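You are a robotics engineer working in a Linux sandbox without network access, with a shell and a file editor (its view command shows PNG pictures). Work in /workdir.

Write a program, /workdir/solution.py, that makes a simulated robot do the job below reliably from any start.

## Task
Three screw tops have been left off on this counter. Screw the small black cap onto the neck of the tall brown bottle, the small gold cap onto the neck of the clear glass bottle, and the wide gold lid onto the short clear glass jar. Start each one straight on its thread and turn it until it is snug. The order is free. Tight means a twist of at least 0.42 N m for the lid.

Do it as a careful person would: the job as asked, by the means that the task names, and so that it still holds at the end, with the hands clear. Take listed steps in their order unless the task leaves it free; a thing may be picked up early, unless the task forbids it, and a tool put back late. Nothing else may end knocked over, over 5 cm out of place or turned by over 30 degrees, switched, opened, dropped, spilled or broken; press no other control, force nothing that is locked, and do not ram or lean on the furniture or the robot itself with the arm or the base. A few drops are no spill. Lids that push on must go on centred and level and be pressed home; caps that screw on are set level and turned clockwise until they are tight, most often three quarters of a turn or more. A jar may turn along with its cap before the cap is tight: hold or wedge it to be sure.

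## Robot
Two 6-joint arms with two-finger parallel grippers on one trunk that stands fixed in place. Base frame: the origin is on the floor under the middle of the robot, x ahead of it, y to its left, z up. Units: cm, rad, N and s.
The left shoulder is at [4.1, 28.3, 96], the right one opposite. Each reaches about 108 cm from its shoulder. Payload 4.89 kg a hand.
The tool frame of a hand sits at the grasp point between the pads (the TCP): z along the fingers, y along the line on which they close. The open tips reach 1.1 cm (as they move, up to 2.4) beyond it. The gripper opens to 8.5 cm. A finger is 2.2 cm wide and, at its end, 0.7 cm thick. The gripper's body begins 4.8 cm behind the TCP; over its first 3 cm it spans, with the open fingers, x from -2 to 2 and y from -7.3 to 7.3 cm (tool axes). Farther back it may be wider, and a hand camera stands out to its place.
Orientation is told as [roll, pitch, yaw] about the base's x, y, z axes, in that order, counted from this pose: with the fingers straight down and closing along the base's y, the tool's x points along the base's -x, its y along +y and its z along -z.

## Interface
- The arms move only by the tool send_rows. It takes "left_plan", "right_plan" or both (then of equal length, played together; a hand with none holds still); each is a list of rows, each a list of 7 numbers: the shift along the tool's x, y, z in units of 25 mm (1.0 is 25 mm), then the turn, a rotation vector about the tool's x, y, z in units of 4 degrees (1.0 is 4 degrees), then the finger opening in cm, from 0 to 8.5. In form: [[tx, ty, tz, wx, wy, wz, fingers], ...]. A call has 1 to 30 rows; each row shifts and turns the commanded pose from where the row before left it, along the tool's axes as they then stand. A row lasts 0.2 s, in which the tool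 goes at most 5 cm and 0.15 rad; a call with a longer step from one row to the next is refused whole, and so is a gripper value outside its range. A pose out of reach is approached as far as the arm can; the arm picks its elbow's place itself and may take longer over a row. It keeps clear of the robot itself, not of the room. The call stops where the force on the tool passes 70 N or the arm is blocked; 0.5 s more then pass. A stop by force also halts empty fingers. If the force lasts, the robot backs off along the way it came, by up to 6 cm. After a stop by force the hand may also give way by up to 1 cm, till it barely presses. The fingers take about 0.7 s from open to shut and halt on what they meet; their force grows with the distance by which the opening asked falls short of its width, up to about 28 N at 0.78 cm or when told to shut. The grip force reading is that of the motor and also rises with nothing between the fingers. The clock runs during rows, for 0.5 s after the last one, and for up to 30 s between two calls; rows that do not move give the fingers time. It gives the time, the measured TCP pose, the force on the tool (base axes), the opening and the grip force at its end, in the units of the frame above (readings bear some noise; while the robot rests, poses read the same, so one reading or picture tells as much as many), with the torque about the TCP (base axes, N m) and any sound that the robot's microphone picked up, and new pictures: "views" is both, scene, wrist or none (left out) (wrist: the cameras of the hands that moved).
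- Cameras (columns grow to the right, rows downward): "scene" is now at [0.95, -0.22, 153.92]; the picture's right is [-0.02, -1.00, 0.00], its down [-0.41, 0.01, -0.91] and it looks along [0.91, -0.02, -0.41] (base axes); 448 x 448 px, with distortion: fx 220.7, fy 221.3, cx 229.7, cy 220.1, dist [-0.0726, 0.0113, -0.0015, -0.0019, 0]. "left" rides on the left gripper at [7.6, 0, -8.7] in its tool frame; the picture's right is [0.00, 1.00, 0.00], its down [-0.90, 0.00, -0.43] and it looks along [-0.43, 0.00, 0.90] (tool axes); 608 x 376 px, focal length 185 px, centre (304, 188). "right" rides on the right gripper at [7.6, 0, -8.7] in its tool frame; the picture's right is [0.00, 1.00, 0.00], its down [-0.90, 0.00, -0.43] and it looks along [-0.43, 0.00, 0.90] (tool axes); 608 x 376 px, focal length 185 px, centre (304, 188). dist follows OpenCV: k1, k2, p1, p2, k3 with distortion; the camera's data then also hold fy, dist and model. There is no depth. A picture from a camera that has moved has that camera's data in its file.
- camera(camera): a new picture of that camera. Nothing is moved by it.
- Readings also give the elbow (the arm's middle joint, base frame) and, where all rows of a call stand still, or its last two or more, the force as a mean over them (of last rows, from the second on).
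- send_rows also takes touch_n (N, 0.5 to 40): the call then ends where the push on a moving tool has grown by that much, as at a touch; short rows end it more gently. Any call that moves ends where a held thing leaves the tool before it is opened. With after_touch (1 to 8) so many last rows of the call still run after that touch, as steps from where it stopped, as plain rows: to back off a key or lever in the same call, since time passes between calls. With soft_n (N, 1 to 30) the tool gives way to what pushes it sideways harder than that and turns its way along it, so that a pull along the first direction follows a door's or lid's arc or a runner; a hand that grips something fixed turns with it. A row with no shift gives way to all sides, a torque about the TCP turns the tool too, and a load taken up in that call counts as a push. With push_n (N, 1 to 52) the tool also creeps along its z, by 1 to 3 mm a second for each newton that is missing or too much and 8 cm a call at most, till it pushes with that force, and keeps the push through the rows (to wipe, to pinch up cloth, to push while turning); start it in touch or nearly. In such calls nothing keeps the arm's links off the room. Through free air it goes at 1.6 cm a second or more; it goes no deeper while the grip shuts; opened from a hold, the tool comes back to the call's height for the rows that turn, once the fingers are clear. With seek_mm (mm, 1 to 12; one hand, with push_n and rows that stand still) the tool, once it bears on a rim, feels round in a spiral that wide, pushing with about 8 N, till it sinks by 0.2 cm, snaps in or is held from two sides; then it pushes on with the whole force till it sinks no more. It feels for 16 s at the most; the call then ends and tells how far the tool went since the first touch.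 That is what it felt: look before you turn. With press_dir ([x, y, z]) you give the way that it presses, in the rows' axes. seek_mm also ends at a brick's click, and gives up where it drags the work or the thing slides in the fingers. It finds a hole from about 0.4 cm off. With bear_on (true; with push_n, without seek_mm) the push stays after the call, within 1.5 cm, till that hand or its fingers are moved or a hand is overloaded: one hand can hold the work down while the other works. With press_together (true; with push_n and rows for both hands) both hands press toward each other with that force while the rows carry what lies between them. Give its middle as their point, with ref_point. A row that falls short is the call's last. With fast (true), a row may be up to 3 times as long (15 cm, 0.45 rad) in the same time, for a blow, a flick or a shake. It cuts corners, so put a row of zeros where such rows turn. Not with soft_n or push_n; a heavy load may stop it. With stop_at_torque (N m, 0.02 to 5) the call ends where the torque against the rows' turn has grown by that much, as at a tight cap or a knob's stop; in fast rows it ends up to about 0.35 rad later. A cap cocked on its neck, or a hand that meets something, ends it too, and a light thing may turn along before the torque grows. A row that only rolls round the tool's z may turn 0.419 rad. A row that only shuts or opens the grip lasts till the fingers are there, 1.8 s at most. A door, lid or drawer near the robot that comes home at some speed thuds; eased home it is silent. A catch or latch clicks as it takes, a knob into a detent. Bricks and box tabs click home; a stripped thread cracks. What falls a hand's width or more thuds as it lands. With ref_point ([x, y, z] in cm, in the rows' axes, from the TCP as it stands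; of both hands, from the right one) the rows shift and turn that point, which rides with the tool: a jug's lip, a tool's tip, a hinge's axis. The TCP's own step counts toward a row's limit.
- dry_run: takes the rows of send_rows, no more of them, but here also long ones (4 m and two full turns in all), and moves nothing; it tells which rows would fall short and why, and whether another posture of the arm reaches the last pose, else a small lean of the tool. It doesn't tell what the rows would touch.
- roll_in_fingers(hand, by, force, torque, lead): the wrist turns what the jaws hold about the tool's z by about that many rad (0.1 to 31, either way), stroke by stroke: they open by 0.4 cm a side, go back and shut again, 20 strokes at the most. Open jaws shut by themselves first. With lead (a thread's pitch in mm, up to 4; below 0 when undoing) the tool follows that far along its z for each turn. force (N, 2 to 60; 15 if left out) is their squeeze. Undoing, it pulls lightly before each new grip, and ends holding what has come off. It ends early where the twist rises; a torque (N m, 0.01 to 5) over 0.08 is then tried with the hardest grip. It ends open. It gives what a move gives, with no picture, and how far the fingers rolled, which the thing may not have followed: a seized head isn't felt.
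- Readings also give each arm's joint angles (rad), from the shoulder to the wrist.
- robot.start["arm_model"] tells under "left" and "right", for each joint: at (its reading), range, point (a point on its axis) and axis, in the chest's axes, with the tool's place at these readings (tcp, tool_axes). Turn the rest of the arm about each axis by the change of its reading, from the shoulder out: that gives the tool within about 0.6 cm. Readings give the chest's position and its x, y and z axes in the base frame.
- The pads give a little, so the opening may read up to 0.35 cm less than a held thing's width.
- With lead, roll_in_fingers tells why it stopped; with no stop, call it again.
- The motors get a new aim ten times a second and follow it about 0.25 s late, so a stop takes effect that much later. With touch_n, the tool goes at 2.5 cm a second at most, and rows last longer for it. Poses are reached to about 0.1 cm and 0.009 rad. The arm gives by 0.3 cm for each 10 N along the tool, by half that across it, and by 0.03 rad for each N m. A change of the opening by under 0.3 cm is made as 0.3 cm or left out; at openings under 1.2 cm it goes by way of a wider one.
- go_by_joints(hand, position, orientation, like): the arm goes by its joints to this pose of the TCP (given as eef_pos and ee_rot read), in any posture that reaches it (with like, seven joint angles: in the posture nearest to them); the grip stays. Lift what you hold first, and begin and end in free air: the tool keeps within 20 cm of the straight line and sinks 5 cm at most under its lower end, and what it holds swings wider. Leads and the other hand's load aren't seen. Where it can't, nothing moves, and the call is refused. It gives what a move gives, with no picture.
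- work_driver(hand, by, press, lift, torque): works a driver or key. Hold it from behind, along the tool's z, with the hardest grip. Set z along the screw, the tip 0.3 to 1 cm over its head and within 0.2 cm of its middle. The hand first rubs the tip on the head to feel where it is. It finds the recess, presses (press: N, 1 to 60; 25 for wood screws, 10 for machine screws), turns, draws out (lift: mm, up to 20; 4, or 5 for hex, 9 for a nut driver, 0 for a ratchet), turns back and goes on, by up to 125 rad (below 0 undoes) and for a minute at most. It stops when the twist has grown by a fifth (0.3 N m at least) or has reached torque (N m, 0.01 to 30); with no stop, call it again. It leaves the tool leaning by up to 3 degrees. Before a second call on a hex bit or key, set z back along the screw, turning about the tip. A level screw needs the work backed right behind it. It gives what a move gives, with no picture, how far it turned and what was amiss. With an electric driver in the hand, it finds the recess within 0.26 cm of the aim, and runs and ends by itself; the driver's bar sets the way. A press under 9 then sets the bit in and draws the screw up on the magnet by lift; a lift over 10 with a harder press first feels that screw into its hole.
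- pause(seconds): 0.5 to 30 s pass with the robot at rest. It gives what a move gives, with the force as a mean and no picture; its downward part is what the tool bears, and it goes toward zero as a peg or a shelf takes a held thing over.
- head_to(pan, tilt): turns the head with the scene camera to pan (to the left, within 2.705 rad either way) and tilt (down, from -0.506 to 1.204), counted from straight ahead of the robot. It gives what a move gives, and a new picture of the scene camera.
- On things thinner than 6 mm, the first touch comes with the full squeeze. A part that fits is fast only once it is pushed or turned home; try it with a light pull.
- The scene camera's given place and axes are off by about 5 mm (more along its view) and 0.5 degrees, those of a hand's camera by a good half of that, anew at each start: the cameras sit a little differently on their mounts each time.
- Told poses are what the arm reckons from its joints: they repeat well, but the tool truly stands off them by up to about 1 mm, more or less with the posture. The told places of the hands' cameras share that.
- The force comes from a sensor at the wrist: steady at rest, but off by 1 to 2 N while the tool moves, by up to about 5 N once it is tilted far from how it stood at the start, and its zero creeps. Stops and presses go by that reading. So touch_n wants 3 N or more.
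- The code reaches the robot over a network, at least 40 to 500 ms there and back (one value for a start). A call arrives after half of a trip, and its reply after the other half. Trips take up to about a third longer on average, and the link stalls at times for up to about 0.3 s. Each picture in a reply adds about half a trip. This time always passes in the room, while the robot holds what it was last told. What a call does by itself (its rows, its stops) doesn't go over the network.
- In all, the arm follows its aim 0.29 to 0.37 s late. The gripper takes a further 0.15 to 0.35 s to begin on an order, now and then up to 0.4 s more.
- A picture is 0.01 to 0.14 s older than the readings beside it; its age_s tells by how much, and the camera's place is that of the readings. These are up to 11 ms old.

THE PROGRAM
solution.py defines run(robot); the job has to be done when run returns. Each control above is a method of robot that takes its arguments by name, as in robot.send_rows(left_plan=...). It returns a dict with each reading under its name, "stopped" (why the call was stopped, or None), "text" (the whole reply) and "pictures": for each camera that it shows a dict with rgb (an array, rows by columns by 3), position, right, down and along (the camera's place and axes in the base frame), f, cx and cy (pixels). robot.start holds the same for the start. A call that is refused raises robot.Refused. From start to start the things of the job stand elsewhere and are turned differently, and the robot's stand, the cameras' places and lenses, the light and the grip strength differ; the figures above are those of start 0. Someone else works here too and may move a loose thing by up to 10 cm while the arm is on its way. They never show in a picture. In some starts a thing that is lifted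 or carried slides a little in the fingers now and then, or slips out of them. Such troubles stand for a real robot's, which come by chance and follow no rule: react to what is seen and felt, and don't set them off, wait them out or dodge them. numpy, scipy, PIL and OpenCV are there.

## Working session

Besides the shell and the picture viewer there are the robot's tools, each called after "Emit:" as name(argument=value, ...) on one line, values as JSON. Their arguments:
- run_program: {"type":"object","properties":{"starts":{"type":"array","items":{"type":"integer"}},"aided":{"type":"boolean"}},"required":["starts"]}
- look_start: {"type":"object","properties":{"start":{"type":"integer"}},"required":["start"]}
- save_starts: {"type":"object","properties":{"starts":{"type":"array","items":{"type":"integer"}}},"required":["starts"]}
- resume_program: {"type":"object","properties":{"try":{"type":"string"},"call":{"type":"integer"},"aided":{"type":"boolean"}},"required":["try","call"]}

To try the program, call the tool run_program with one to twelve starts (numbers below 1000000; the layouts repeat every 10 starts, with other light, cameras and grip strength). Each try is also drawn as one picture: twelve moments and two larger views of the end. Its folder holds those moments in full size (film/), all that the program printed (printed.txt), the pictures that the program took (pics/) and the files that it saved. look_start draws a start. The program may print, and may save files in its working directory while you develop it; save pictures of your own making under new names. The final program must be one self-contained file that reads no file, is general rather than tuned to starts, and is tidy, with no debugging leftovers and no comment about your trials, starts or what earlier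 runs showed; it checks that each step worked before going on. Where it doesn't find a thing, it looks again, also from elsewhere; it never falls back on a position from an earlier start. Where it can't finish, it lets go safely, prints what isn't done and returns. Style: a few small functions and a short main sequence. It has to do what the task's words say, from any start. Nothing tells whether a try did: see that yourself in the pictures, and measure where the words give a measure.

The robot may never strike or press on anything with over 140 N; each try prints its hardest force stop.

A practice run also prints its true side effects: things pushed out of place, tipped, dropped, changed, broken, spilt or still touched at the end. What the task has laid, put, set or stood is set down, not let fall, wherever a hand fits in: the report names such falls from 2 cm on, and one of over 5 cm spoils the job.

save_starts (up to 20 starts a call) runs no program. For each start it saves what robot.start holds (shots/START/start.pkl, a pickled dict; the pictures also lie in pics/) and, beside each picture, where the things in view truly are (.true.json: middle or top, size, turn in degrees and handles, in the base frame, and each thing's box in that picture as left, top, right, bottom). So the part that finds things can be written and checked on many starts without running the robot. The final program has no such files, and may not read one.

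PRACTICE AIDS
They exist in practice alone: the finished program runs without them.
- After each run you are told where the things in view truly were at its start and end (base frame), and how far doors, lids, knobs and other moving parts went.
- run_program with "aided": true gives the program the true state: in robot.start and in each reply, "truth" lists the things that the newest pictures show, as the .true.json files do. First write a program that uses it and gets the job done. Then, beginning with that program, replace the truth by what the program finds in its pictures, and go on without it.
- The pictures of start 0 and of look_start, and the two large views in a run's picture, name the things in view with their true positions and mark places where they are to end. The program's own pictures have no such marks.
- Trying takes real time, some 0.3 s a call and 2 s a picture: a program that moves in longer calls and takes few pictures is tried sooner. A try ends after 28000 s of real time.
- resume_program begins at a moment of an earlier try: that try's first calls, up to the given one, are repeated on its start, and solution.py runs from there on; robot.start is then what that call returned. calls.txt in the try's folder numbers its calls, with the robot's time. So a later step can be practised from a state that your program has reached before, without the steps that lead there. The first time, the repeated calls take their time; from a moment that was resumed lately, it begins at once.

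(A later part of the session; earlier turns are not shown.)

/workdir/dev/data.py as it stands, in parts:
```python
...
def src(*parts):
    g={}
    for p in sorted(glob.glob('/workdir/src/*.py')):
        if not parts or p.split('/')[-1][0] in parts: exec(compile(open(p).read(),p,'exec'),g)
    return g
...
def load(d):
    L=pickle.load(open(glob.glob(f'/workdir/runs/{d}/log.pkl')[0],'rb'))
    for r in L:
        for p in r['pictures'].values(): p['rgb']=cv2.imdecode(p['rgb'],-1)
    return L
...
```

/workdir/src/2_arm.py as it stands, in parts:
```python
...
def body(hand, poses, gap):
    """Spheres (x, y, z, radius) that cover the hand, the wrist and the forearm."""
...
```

View /workdir/dev/m.png

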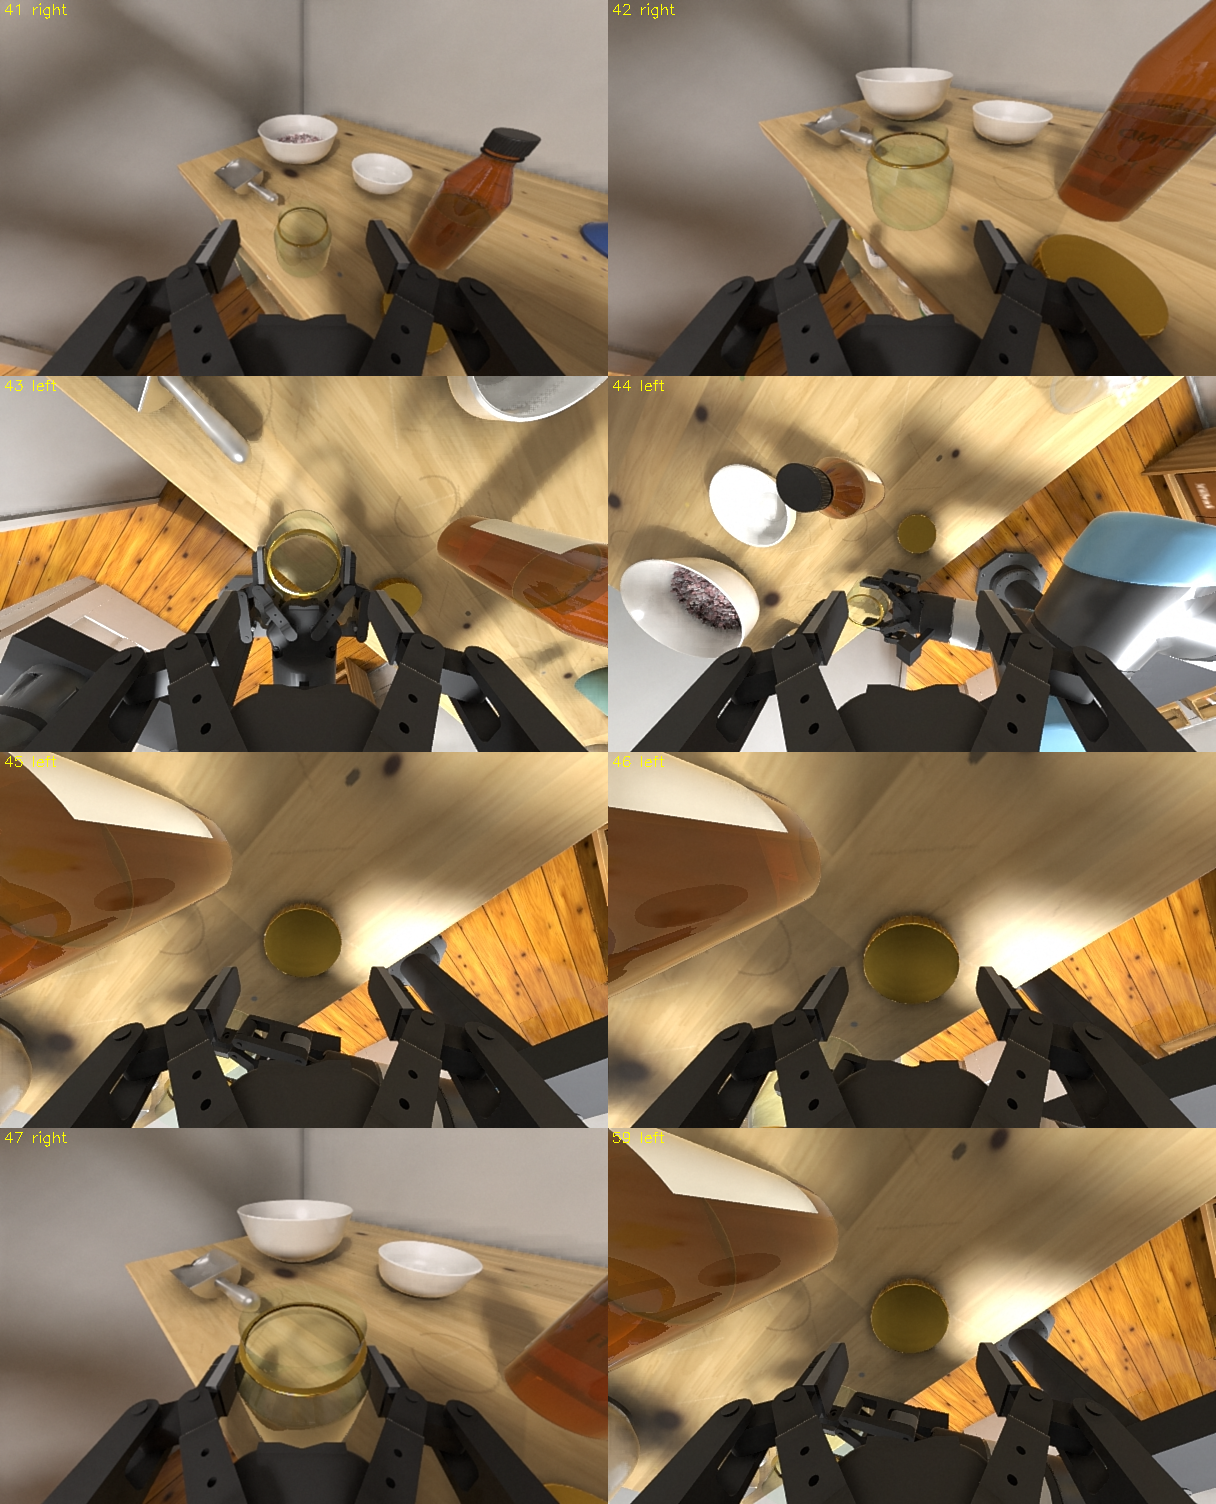

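```bash
cd /workdir/dev && cat > t.py <<'E'
from data import *
G=src('1','2','3','4'); globals().update(G)
def near(r):
    a=body('left',r['ctx']['left'][1],8.5); b=body('right',r['ctx']['right'][1],7.9)
    D=np.linalg.norm(a[:,None,:3]-b[None,:,:3],axis=-1)-a[:,None,3]-b[None,:,3]
    o=np.argsort(D,axis=None)[:4]
    return [(int(i//len(b)),int(i%len(b)),round(float(D.flat[i]),1)) for i in o], a[16:,:3],b[16:,:3]
for d,ks in (('012_start31',(46,60,74,88)),('012_start39',(30,))):
    L=load(d)
    for k in ks:
        r=L[k]; n=near(r); print(d,k,r['ctx']['left'][1],r['ctx']['right'][1],n[0], r['left_elbow'], r.get('right_elbow'))
    print(n[1],n[2])
for d in sorted(glob.glob('../runs/012*')):
    L=load(d.split('/')[-1]); m=[]
    for r in L:
        if len(r['ctx'])==2:
            a=body('left',r['ctx']['left'][1],8.5)[8:]; b=body('right',r['ctx']['right'][1],7.9)[8:]
            D=np.linalg.norm(a[:,None,:3]-b[None,:,:3],axis=-1)-a[:,None,3]-b[None,:,3]
            m.append(D[8:,:].min() if r['ctx']['left'][1][4]<50 else D[:,8:].min())
    print(d,np.sort(m)[:6])
E
python t.py; ls ../runs/012_start31/film | head -20
```

```text
012_start31 46 [  82.38   11.5    91.6   -12.42    0.   -150.  ] [ 79.12  26.22  92.4   45.    77.   180.  ] [(17, 17, 2.0), (17, 18, 2.7), (5, 2, 4.0), (6, 2, 4.1)] [37.9, 34.19, 123.0] [38.49, -20.7, 113.32]
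012_start31 60 [  82.24   11.49   91.75  -12.42    0.   -150.  ] [ 79.22  26.22  92.4   45.    77.   180.  ] [(17, 17, 1.9), (17, 18, 2.7), (5, 2, 3.8), (6, 2, 4.0)] [37.8, 34.19, 123.1] [38.52, -20.73, 113.19]
012_start31 74 [  82.39   11.42   91.58  -12.42    0.   -150.  ] [ 79.32  26.22  92.4   45.    77.   180.  ] [(17, 17, 1.8), (17, 18, 2.6), (5, 2, 3.9), (6, 2, 4.0)] [37.89, 34.19, 122.99] [38.52, -20.7, 113.2]
012_start31 88 [  82.43   11.56   91.69  -12.42    0.   -150.  ] [ 79.32  26.22  92.4   45.    77.   180.  ] [(17, 17, 2.0), (17, 18, 2.8), (5, 2, 3.8), (6, 2, 4.0)] [38.01, 34.31, 122.9] [38.69, -20.7, 112.82]
[[ 82.43  11.56 115.89]
 [ 72.66  13.7  115.89]
 [ 74.09  20.22 115.89]
 [ 75.52  26.74 115.89]
 [ 66.12  28.81 117.72]
 [ 56.71  30.87 119.54]] [[ 62.64   9.54  97.84]
 [ 64.59  10.77 107.57]
 [ 68.15   5.13 107.57]
 [ 71.72  -0.52 107.57]
 [ 63.51  -5.69 108.96]
 [ 55.31 -10.87 110.34]]
012_start39 30 [ 85.42   6.84  91.5  -14.92   0.    30.  ] [ 82.19  22.54  92.4   40.    77.   180.  ] [(15, 15, 1.9), (17, 18, 2.2), (15, 14, 2.4), (17, 17, 2.7)] [41.2, 31.9, 117.69] [38.97, -21.99, 113.7]
[[ 85.42   6.84 115.7 ]
 [ 75.76   9.43 115.7 ]
 [ 77.49  15.88 115.7 ]
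 [ 79.23  22.33 115.7 ]
 [ 69.77  24.87 116.15]
 [ 60.32  27.41 116.6 ]] [[ 64.13   7.39  97.84]
 [ 66.1    8.54 107.58]
 [ 69.46   2.77 107.58]
 [ 72.83  -2.99 107.58]
 [ 64.47  -7.87 109.1 ]
 [ 56.11 -12.75 110.62]]
../runs/012_start31 [1.74 1.82 1.9  1.92 1.95 1.98]
../runs/012_start32 [11.98 13.62 14.9  16.73 18.62 19.83]
../runs/012_start33 [ 3.23  6.33  9.76 11.85 13.3  14.36]
../runs/012_start34 [ 2.72  7.62 13.16 13.66 14.19 14.23]
../runs/012_start35 [ 4.1   7.03 12.93 12.98 14.14 14.14]
../runs/012_start36 [13.15 13.79 13.93 14.27 14.3  14.3 ]
../runs/012_start37 [10.91 13.59 13.99 14.68 14.71 14.73]
../runs/012_start38 [ 2.22  4.1  12.25 12.96 14.12 14.12]
../runs/012_start39 [ 2.25  2.31  4.95  5.6  11.9  13.25]
00_0s.png
01_39s.png
02_79s.png
03_116s.png
04_168s.png
05_237s.png
06_368s.png
07_504s.png
08_666s.png
09_779s.png
10_916s.png
11_1054s.png
```

View /workdir/runs/012_start31/film.png

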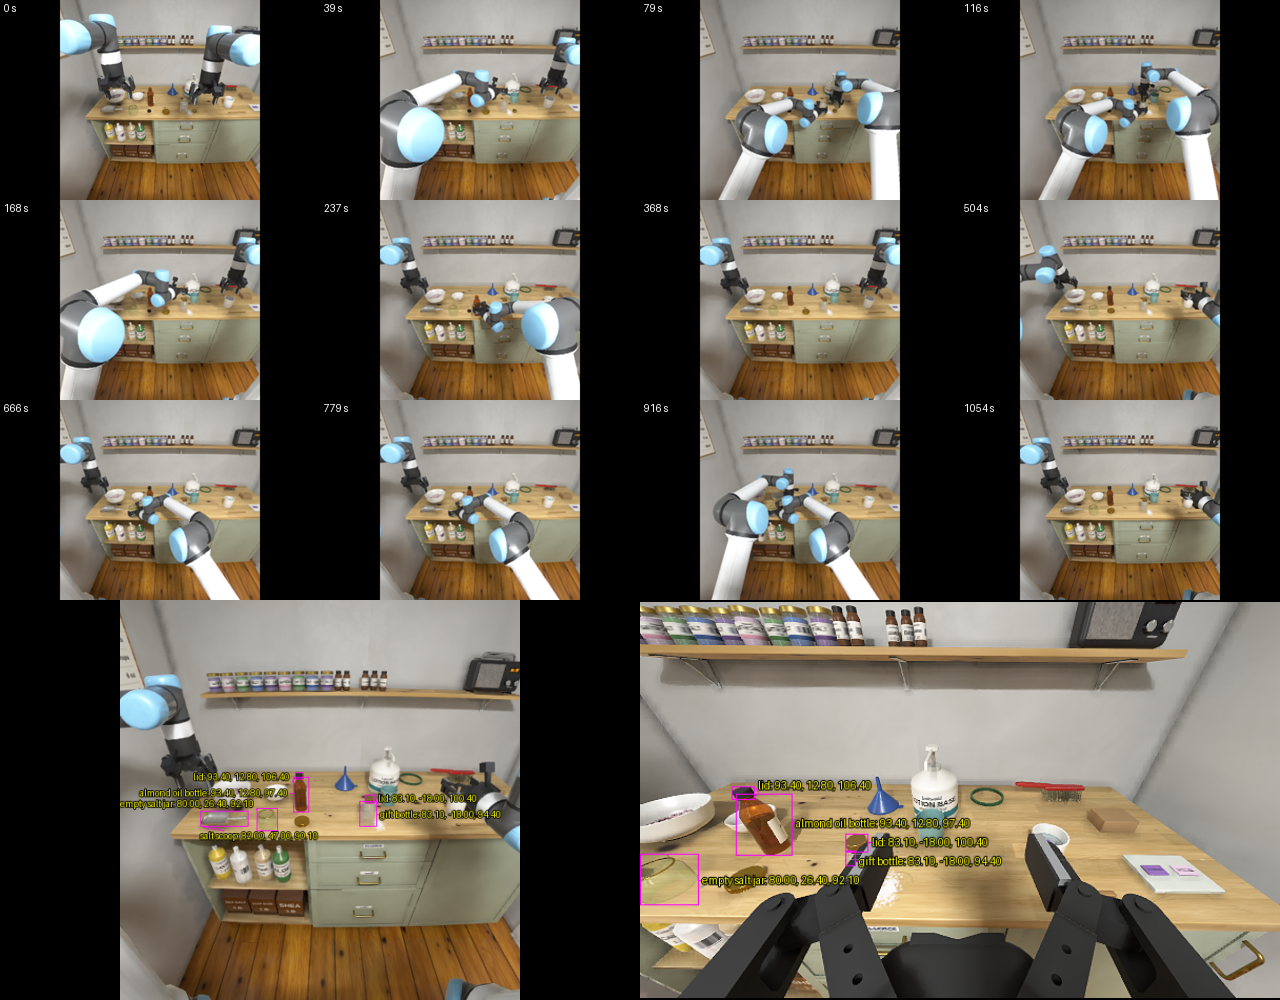

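```bash
cd /workdir && cat build.sh && wc -l src/*.py dev/*.py && cat src/1_model.py src/2_arm.py src/3_vision.py
```

```text
#!/bin/sh
# build.sh [dev parts...]
cd /workdir; cat src/*.py > solution.py; for p in "$@"; do cat dev/$p.py >> solution.py; done; python -m py_compile solution.py && wc -l solution.py
   85 src/1_model.py
   96 src/2_arm.py
  196 src/3_vision.py
  258 src/4_plan.py
   92 src/5_move.py
  178 src/6_job.py
   53 dev/base.py
   30 dev/calib.py
   11 dev/cheat.py
   42 dev/data.py
   36 dev/draw.py
   18 dev/e1.py
   19 dev/e2.py
   17 dev/e3.py
   27 dev/e4.py
   13 dev/e5.py
   50 dev/e6.py
   12 dev/e7.py
   47 dev/kin.py
  100 dev/lib.py
   15 dev/mont.py
   32 dev/plans.py
   25 dev/rect.py
   15 dev/scenes.py
    5 dev/show.py
   20 dev/t.py
   12 dev/tail.py
   50 dev/wrap.py
 1554 total
"""Screws three loose tops onto their bottles and jar.

One hand takes a vessel from the side and stands it where the other hand reaches it from above.
That hand sets the top on and turns it tight; then the vessel goes back to its place.
Lengths are in cm and angles in degrees, in the robot's base frame unless told otherwise.
"""
from dataclasses import dataclass, replace
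from itertools import combinations, product

import cv2
import numpy as np
from scipy import ndimage, optimize, sparse
from scipy.spatial.transform import Rotation

COUNTER = 88.0
UP = np.array([0.0, 0.0, 1.0])
OPEN = 8.5


class Trouble(Exception):
    """A step did not work out; the hands let go and the counter is looked over again."""


@dataclass(frozen=True)
class Thing:
    """A round thing with its outline as (radius, height) pairs.

    A vessel also has a ring round its neck (radius, height), a top, and a grip from the side
    (height, distance short of its axis, lean of the hand).
    """
    name: str
    colour: str
    profile: tuple
    ring: tuple = None
    top: 'Thing' = None
    grip: tuple = None

    @property
    def radius(self):
        return self.profile[0][0]

    @property
    def height(self):
        return self.profile[-1][1]

    @property
    def columns(self):
        """Upright cylinders (radius, height) that hold the thing, a vessel with its top on."""
        if not self.top:
            return [(self.radius, self.height)]
        return [(self.radius, (self.profile[1][1] + self.profile[2][1]) / 2), (self.top.radius, self.height + 0.7)]


VESSELS = (
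    Thing('brown bottle', 'brown', ((3.03, 0), (3.03, 12.3), (1.37, 16.6), (1.37, 18.8)), (1.55, 17.05),
          Thing('black cap', 'black', ((1.7, 0), (1.7, 1.6))), (9.0, 0.1, 89)),
    Thing('clear bottle', 'milky', ((3.3, 0), (3.3, 8.1), (1.65, 10.6), (1.65, 12.8)), (1.85, 11.05),
          Thing('gold cap', 'gold', ((2.0, 0), (2.0, 1.6))), (6.3, 0.1, 84)),
    Thing('jar', 'greenish', ((4.0, 0), (4.0, 4.9), (3.1, 6.5), (3.1, 8.3)), (3.28, 6.65),
          Thing('gold lid', 'gold', ((3.4, 0), (3.4, 1.5))), (4.4, 0.4, 77)),
)


def ramp(value, zero, one):
    return np.clip((value - zero) / (one - zero), 0, 1)


def level(heading):
    """The level unit vectors at the headings."""
    angle = np.radians(heading)
    return np.stack([np.cos(angle), np.sin(angle), np.zeros_like(angle)], -1)


def apart(points, other):
    """The level distances between points."""
    return np.hypot(points[..., 0] - other[..., 0], points[..., 1] - other[..., 1])


def circle(radius, height, count=36):
    return radius * level(np.arange(count) * 360 / count) + height * UP


def grid(*axes):
    """All combinations of the values on the axes, one to a row."""
    return np.stack(np.meshgrid(*axes, indexing='ij'), -1).reshape(-1, len(axes)).astype(float)


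# ---------------------------------------------------------------- the shape and reach of the arms

SIDE = {'left': 1.0, 'right': -1.0}
OTHER = {'left': 'right', 'right': 'left'}
SHOULDER = {hand: np.array([6.0, 42.0 * side, 96.0]) for hand, side in SIDE.items()}
UPPER_ARM, FOREARM, WRIST_OFFSET, WRIST, HAND = 42.5, 39.2, 13.35, 10.0, 24.2
FINGERS_DOWN = np.diag([-1.0, 1.0, -1.0])
ROLL_LIMIT = 166


def pose(tcp, heading, lean, roll):
    """Tool poses as x, y, z, heading, lean from straight down, and roll about the fingers."""
    return np.stack(np.broadcast_arrays(*np.moveaxis(np.asarray(tcp, float), -1, 0), heading, lean, roll), -1)


def shifted(poses, shift):
    return poses + pose(shift, 0, 0, 0)


def sideways(poses):
    """Whether the poses are for a grip from the side, for which the wrist is flipped over."""
    return poses[..., 4] > 55


def tool_axes(poses):
    turns = Rotation.from_euler('ZYZ', poses.reshape(-1, 6)[:, 3:] * [1, -1, -1], degrees=True)
    return (turns.as_matrix() @ FINGERS_DOWN).reshape(poses.shape[:-1] + (3, 3))


def swing(hand, wrist):
    """The heading of the arm's plane with the wrist at these points."""
    x, y, _ = np.moveaxis(wrist - SHOULDER[hand], -1, 0)
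    return np.degrees(np.arctan2(y, x) + SIDE[hand] * np.arcsin(WRIST_OFFSET / np.maximum(np.hypot(x, y), 20)))


def posture(hand, poses):
    """The joint angles (rad), the stretch that the arm has left, and points along its wrist and forearm."""
    side, axes = SIDE[hand], tool_axes(poses)
    wrist = poses[..., :3] - HAND * axes[..., 2]
    heading = swing(hand, wrist)
    out, across = level(heading), level(heading + 90)
    twist = np.arccos(-side * np.sum(across * axes[..., 2], -1) * 0.9999) * np.where(sideways(poses), -1, 1)
    link = np.cross(axes[..., 2], across) / np.sin(twist)[..., None]
    knuckle = wrist - WRIST * link
    end = knuckle + WRIST_OFFSET * side * across
    far, high = np.sum((end - SHOULDER[hand]) * out, -1), end[..., 2] - SHOULDER[hand][2]
    bend = np.arccos(np.clip((far ** 2 + high ** 2 - UPPER_ARM ** 2 - FOREARM ** 2) / (2 * UPPER_ARM * FOREARM), -1, 1))
    tilt = np.arctan2(far, high) - np.arctan2(FOREARM * np.sin(bend), UPPER_ARM + FOREARM * np.cos(bend))
    elbow = SHOULDER[hand] + UPPER_ARM * (np.sin(tilt)[..., None] * out + np.cos(tilt)[..., None] * UP)
    pitch = tilt + bend + np.arctan2(link[..., 2], np.sum(link * out, -1))
    roll = side * np.arctan2(-np.sum(link * axes[..., 1], -1), -np.sum(link * axes[..., 0], -1))
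    joints = np.stack([-side * np.radians(heading), tilt, 0 * tilt, bend, pitch, twist, roll], -1)
    points = [wrist, knuckle, (knuckle + end) / 2, *np.linspace(end, elbow, 5)[:3]]
    return joints, UPPER_ARM + FOREARM - np.hypot(far, high), np.stack(points, -2)


def finger_reach(gap):
    """How far the fingertips stand beyond the TCP at an opening."""
    return np.sqrt(5.7 ** 2 - (gap / 2 - 0.6) ** 2) - 3.3


def body(hand, poses, gap):
    """Spheres (x, y, z, radius) that cover the hand, the wrist and the forearm."""
    knuckle = 3.7 + 0.2 * gap
    fingers = [(0, y * side, z, radius) for side in (1, -1) for y, z, radius in (
        (gap / 2 + 0.2, finger_reach(gap) - 1, 1.1), (gap / 2 + 1, -2.2, 1.5), (knuckle, -5, 2.0), (knuckle - 0.5, -7.5, 2.0))]
    rest = [(0, 0, -8, 3.2), (0, 0, -12, 4.1), (0, 0, -16, 4.1), (0, 0, -20, 4.1), (0, 0, -29, 4.1),
            (-3.6, 0, -10, 2.3), (5.2, 0, -10, 1.6), (8.2, 0, -9.8, 2.1)]
    local = np.array(fingers + rest)
    centres = poses[..., None, :3] + local[:, :3] @ np.swapaxes(tool_axes(poses), -1, -2)
    centres = np.concatenate([centres, posture(hand, poses)[2]], -2)
    radii = np.r_[local[:, 3], 4.5, 5.0, 5.0, 5.5, 4.5, 4.5]
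    return np.concatenate([centres, np.broadcast_to(radii[:, None], centres.shape[:-1] + (1,))], -1)


def pointing_down(hand, tcp, roll):
    """The pose with the fingers as nearly straight down as the arm's reach allows."""
    poses = pose(tcp, swing(hand, tcp), np.arange(0, 31, 5), roll)
    return poses[min(np.sum(posture(hand, poses)[1] < 1.5), len(poses) - 1)]


def resting(hand, from_side=False):
    """The pose in which a hand waits, high and in front of the counter."""
    return pose([60, 40 * SIDE[hand], 120], 0, *((85, 180) if from_side else (0, 0)))


def between(way, shift=2.0, turn=8.0):
    """Poses along a way, at most so many cm and degrees apart; the first is left out."""
    steps = []
    for start, end in zip(way, way[1:]):
        change = end - start
        count = max(np.linalg.norm(change[:3]) / shift, np.abs(change[3:]).sum() / turn, 1)
        steps.extend(np.linspace(start, end, int(np.ceil(count)) + 1)[1:])
    return np.array(steps)


# ---------------------------------------------------------------- seeing

# How well a pixel fits a colour, from its log brightness, redness and blueness against the bare wood.
COLOURS = {
    'wood': lambda light, red, blue: ramp(abs(red), 0.12, 0.07) * ramp(abs(blue), 0.16, 0.09) * ramp(light, -1.2, -0.8),
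    'brown': lambda light, red, blue: ramp(red, 0.12, 0.25),
    'milky': lambda light, red, blue: ramp(blue, 0.02, 0.08) * ramp(blue, 0.36, 0.26),
    'greenish': lambda light, red, blue: ramp(red, -0.015, -0.05) * ramp(blue, 0.08, 0.02),
    'black': lambda light, red, blue: ramp(light, -0.6, -1.0) * ramp(blue, 0.03, 0.15),
    'gold': lambda light, red, blue: ramp(blue, -0.1, -0.25) * ramp(red, 0.26, 0.18) * ramp(red, -0.15, -0.08),
}


class View:
    """A picture from a hand's camera, with its colours taken relative to the counter's wood."""

    def __init__(self, picture, mount):
        self.told = np.array(picture['position']), np.array([picture['right'], picture['down'], picture['along']])
        self.remount(np.zeros(6) if mount is None else mount)
        self.focal = picture['f']
        self.centre = np.array([picture['cx'], picture['cy']]) - 0.5
        self.log = np.log(cv2.GaussianBlur(picture['rgb'].astype(np.float32), (0, 0), 0.7) + 6)
        red, green, blue = np.moveaxis(self.log, -1, 0)
        tones = np.dstack([green, red - green, blue - green])
        self.tones = tones - self.wood_tone(tones)

    def remount(self, mount):
        """Corrects the camera's told pose by a shift and a turn along its own axes."""
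        place, axes = self.told
        self.place = place + mount[:3] @ axes
        self.axes = Rotation.from_rotvec(mount[3:], degrees=True).as_matrix() @ axes

    def wood_tone(self, tones):
        found = self.sample(tones, grid(np.arange(70, 125), np.arange(-60, 61), [COUNTER]))
        found = found[np.isfinite(found[:, 0])]
        if len(found) < 50:
            found = tones.reshape(-1, 3)
        found = found[found[:, 0] > np.percentile(found[:, 0], 80) - 0.7]
        found = found[found[:, 2] < np.percentile(found[:, 2], 30) + 0.15]
        return np.median(found, 0).astype(np.float32)

    def pixels(self, points):
        local = (points - self.place) @ self.axes.T
        depth = np.where(local[..., 2:] > 1, local[..., 2:], np.nan)
        return self.centre + self.focal * local[..., :2] / depth

    def read(self, image, pixels):
        """The image's values at the pixels, NaN outside the picture."""
        flat = np.nan_to_num(pixels.reshape(-1, 2), nan=-9).astype(np.float32)
        table = np.resize(flat, (len(flat) // 512 + 1, 512, 2))
        values = cv2.remap(image, table, None, cv2.INTER_LINEAR, borderValue=(np.nan,) * 4)
        return values.reshape(-1, *image.shape[2:])[:len(flat)].reshape(pixels.shape[:-1] + image.shape[2:])

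    def sample(self, image, points):
        return self.read(image, self.pixels(points))

    def colour(self, name):
        return COLOURS[name](*np.moveaxis(self.tones, -1, 0)).astype(np.float32)


def calibrate(views, tcp, axes):
    """The error of a camera's mount, from the edges of its own open fingers and palm.

    The pose given is that of the last view; the other views only supply a bright background.
    """
    edges = np.array([[(x0, y0 * side, z0), (x1, y1 * side, z1)] for side in (1, -1) for x0, y0, z0, x1, y1, z1 in (
        (-1.06, 4.26, -2.2, -1.06, 4.26, 0.7), (-0.8, 4.26, 1.11, 0.8, 4.26, 1.11), (1.0, 0.85, -4.79, 1.0, 1.3, -4.79))])
    lines = tcp + np.linspace(edges[:, 0], edges[:, 1], 8, axis=1) @ axes.T
    bright = np.exp(np.max([view.log.mean(-1) for view in views], 0))
    view, mount = views[-1], np.zeros(6)

    def project(trial):
        view.remount(trial)
        return view.pixels(lines)

    for reach, weights in ((16, [1, 1, 0, 1, 1, 0]), (16, 1), (6, 1), (4, 1)):
        pixels = project(mount)
        middle, across = pixels.mean(1), (pixels[:, -1] - pixels[:, 0])[:, ::-1] * [1, -1]
        across *= np.sign(np.sum(across * (view.pixels(tcp) - middle), 1))[:, None] / np.hypot(*across.T)[:, None]
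        steps = np.arange(-reach, reach, 0.1)
        profiles = view.read(bright, pixels[:, :, None] + steps[:, None] * across[:, None, None]).mean(1)
        seen = middle + across * steps[ndimage.gaussian_filter1d(profiles, 8, order=1).argmax(1), None]
        result = optimize.least_squares(
            lambda m: np.r_[np.sum((project(m).mean(1) - seen) * across, 1) * weights / 0.12, m / 0.3], mount)
        mount = result.x
    return mount, np.abs(result.fun[:6]).max() < 4


def mean(values, axis=-1):
    """The mean of what was seen; what lies outside the picture counts as nothing."""
    return np.nan_to_num(values).mean(axis)


def normals(outline):
    """Outward unit normals of a closed convex outline of pixels."""
    along = np.roll(outline, -1, 0) - np.roll(outline, 1, 0)
    across = along[:, ::-1] * [1, -1] / (np.linalg.norm(along, axis=1, keepdims=True) + 1e-9)
    return across * np.sign(np.nansum(across * (outline - np.nanmean(outline, 0))))


def across_edge(view, points, feet, reach):
    """Log colours inside, on and outside an outline, for each foot; the outline is given from the foot."""
    middle = feet.mean(0)
    out = normals(view.pixels(middle + points)) * reach
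    on = view.pixels(feet[:, None] + points)
    return view.read(view.log, on - out), view.read(view.log, on), view.read(view.log, on + out)


def ring_score(view, vessel, feet):
    """How clearly the vessel's neck ring shows as a thin dark line, for each foot."""
    ring = circle(*vessel.ring)
    reach = 1.8 + 0.17 * view.focal / np.linalg.norm(feet.mean(0) + ring.mean(0) - view.place)
    inner, on, outer = across_edge(view, ring, feet, reach)
    tone = np.array([1.0, 0.0, 0.0] if vessel.colour == 'brown' else [-0.5, 0.0, 1.0])
    rise_in, rise_out = (inner - on) @ tone, (outer - on) @ tone
    line = np.minimum(rise_in, rise_out)
    return mean(np.tanh(line / 0.15))


def outline_score(view, top, feet):
    """How clearly the top's outline shows as a step in colour, for each foot."""
    rim = circle(top.radius - 0.03, 0)
    near = rim @ (view.place - feet.mean(0)) / top.radius ** 2
    rim[:, 2] = np.where(near > 1, 0.05, top.height - 0.05)
    inner, _, outer = across_edge(view, rim, feet, 1.2)
    return mean(np.tanh(np.linalg.norm(outer - inner, axis=-1) / 1.2))


def shape_score(view, thing, feet):
    return (ring_score if thing.ring else outline_score)(view, thing, feet)


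def colour_score(view, thing, feet):
    """How much more of the thing's colour lies within its outline than beside it, for each foot."""
    image = view.colour(thing.colour)
    if thing.ring:
        heights = np.linspace(0.1, 0.9, 6) * thing.height
        radii = np.interp(heights, *np.transpose(thing.profile)[::-1])[:, None]
        side = np.cross(feet - view.place, UP)
        side = side[:, None] / np.linalg.norm(side, axis=1)[:, None, None]
        axis = feet[:, None] + heights[:, None] * UP
        inside = np.hstack([axis + side * radii * k for k in (-0.65, 0, 0.65)])
        beside = np.hstack([axis + side * (radii + 1) * k for k in (-1, 1)])
    else:
        inside = feet[:, None] + circle(0.7 * thing.radius, 0.8 * thing.height, 10)
        beside = feet[:, None] + circle(thing.radius + 1.2, 0.5 * thing.height, 12)
    return mean(view.sample(image, inside)) - mean(view.sample(image, beside))


def fit(views, thing, foot, span=1.2, rise=0.0):
    """The foot near a guess at which the thing's shape fits the views best, and its score."""
    for part in (1, 0.3, 0.08):
        steps = np.linspace(-1, 1, 13) * part
        feet = foot + grid(steps * span, steps * span, steps * rise if rise else [0])
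        scores = np.mean([shape_score(view, thing, feet) for view in views], 0)
        foot = feet[scores.argmax()]
    return foot, scores.max()


def search(views, thing, xs, ys):
    """The likeliest feet of a thing on the counter, the best first, each with its score."""
    feet = grid(xs, ys, [COUNTER])
    scores = np.mean([colour_score(view, thing, feet) for view in views], 0).reshape(len(xs), len(ys))
    peaks = np.flatnonzero(scores == ndimage.maximum_filter(scores, 5))
    found = []
    for peak in peaks[np.argsort(-scores.flat[peaks])[:6]]:
        foot, shape = fit(views, thing, feet[peak], 1.8)
        colour = np.mean([colour_score(view, thing, foot[None]) for view in views])
        found.append((foot, shape, colour))
    return sorted(found, key=lambda f: -max(f[1], 0) * max(f[2], 0))


MAP_CORNER = np.array([60.0, -70.0, COUNTER])
MAP_SHAPE = (60, 141, 34)


def map_counter(views, feet):
    """The counter's front edge, and the distance in 1 cm cells to whatever else stands on it.

    A cell is free if some view shows bare wood behind it.
    """
    cells = MAP_CORNER + grid(*map(np.arange, MAP_SHAPE)).reshape(MAP_SHAPE + (3,))
    wood = np.array([np.nan_to_num(view.sample(view.colour('wood'), cells[:, :, :16])) for view in views]).max(0)
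    bare = np.sort([np.nan_to_num(view.sample(view.colour('wood'), cells[:, 30:110, 0])) for view in views], 0)[len(views) // 2]
    edge = MAP_CORNER[0] + np.argmin(np.cumsum(np.median(bare, 1)[:35] - 0.6)) + 0.5
    solid = (wood < 0.5) & (cells[:, :, :16, 0] > edge + 3)
    for thing, foot in feet.items():
        solid &= (apart(cells[:, :, :1], foot) > thing.radius + 2) | (np.arange(16) > thing.height + 4)
    parts, _ = ndimage.label(solid)
    bulky = parts * ndimage.binary_opening(solid, np.ones((2, 2, 2)))
    solid &= np.isin(parts, parts[:, :, 0]) & np.isin(parts, bulky[:, :, 4:])
    heights = (solid * np.arange(16)).max(2)
    heights[heights == 15] = MAP_SHAPE[2] - 10
    return edge, ndimage.distance_transform_edt(np.arange(MAP_SHAPE[2]) >= heights[:, :, None]) - 0.5
```

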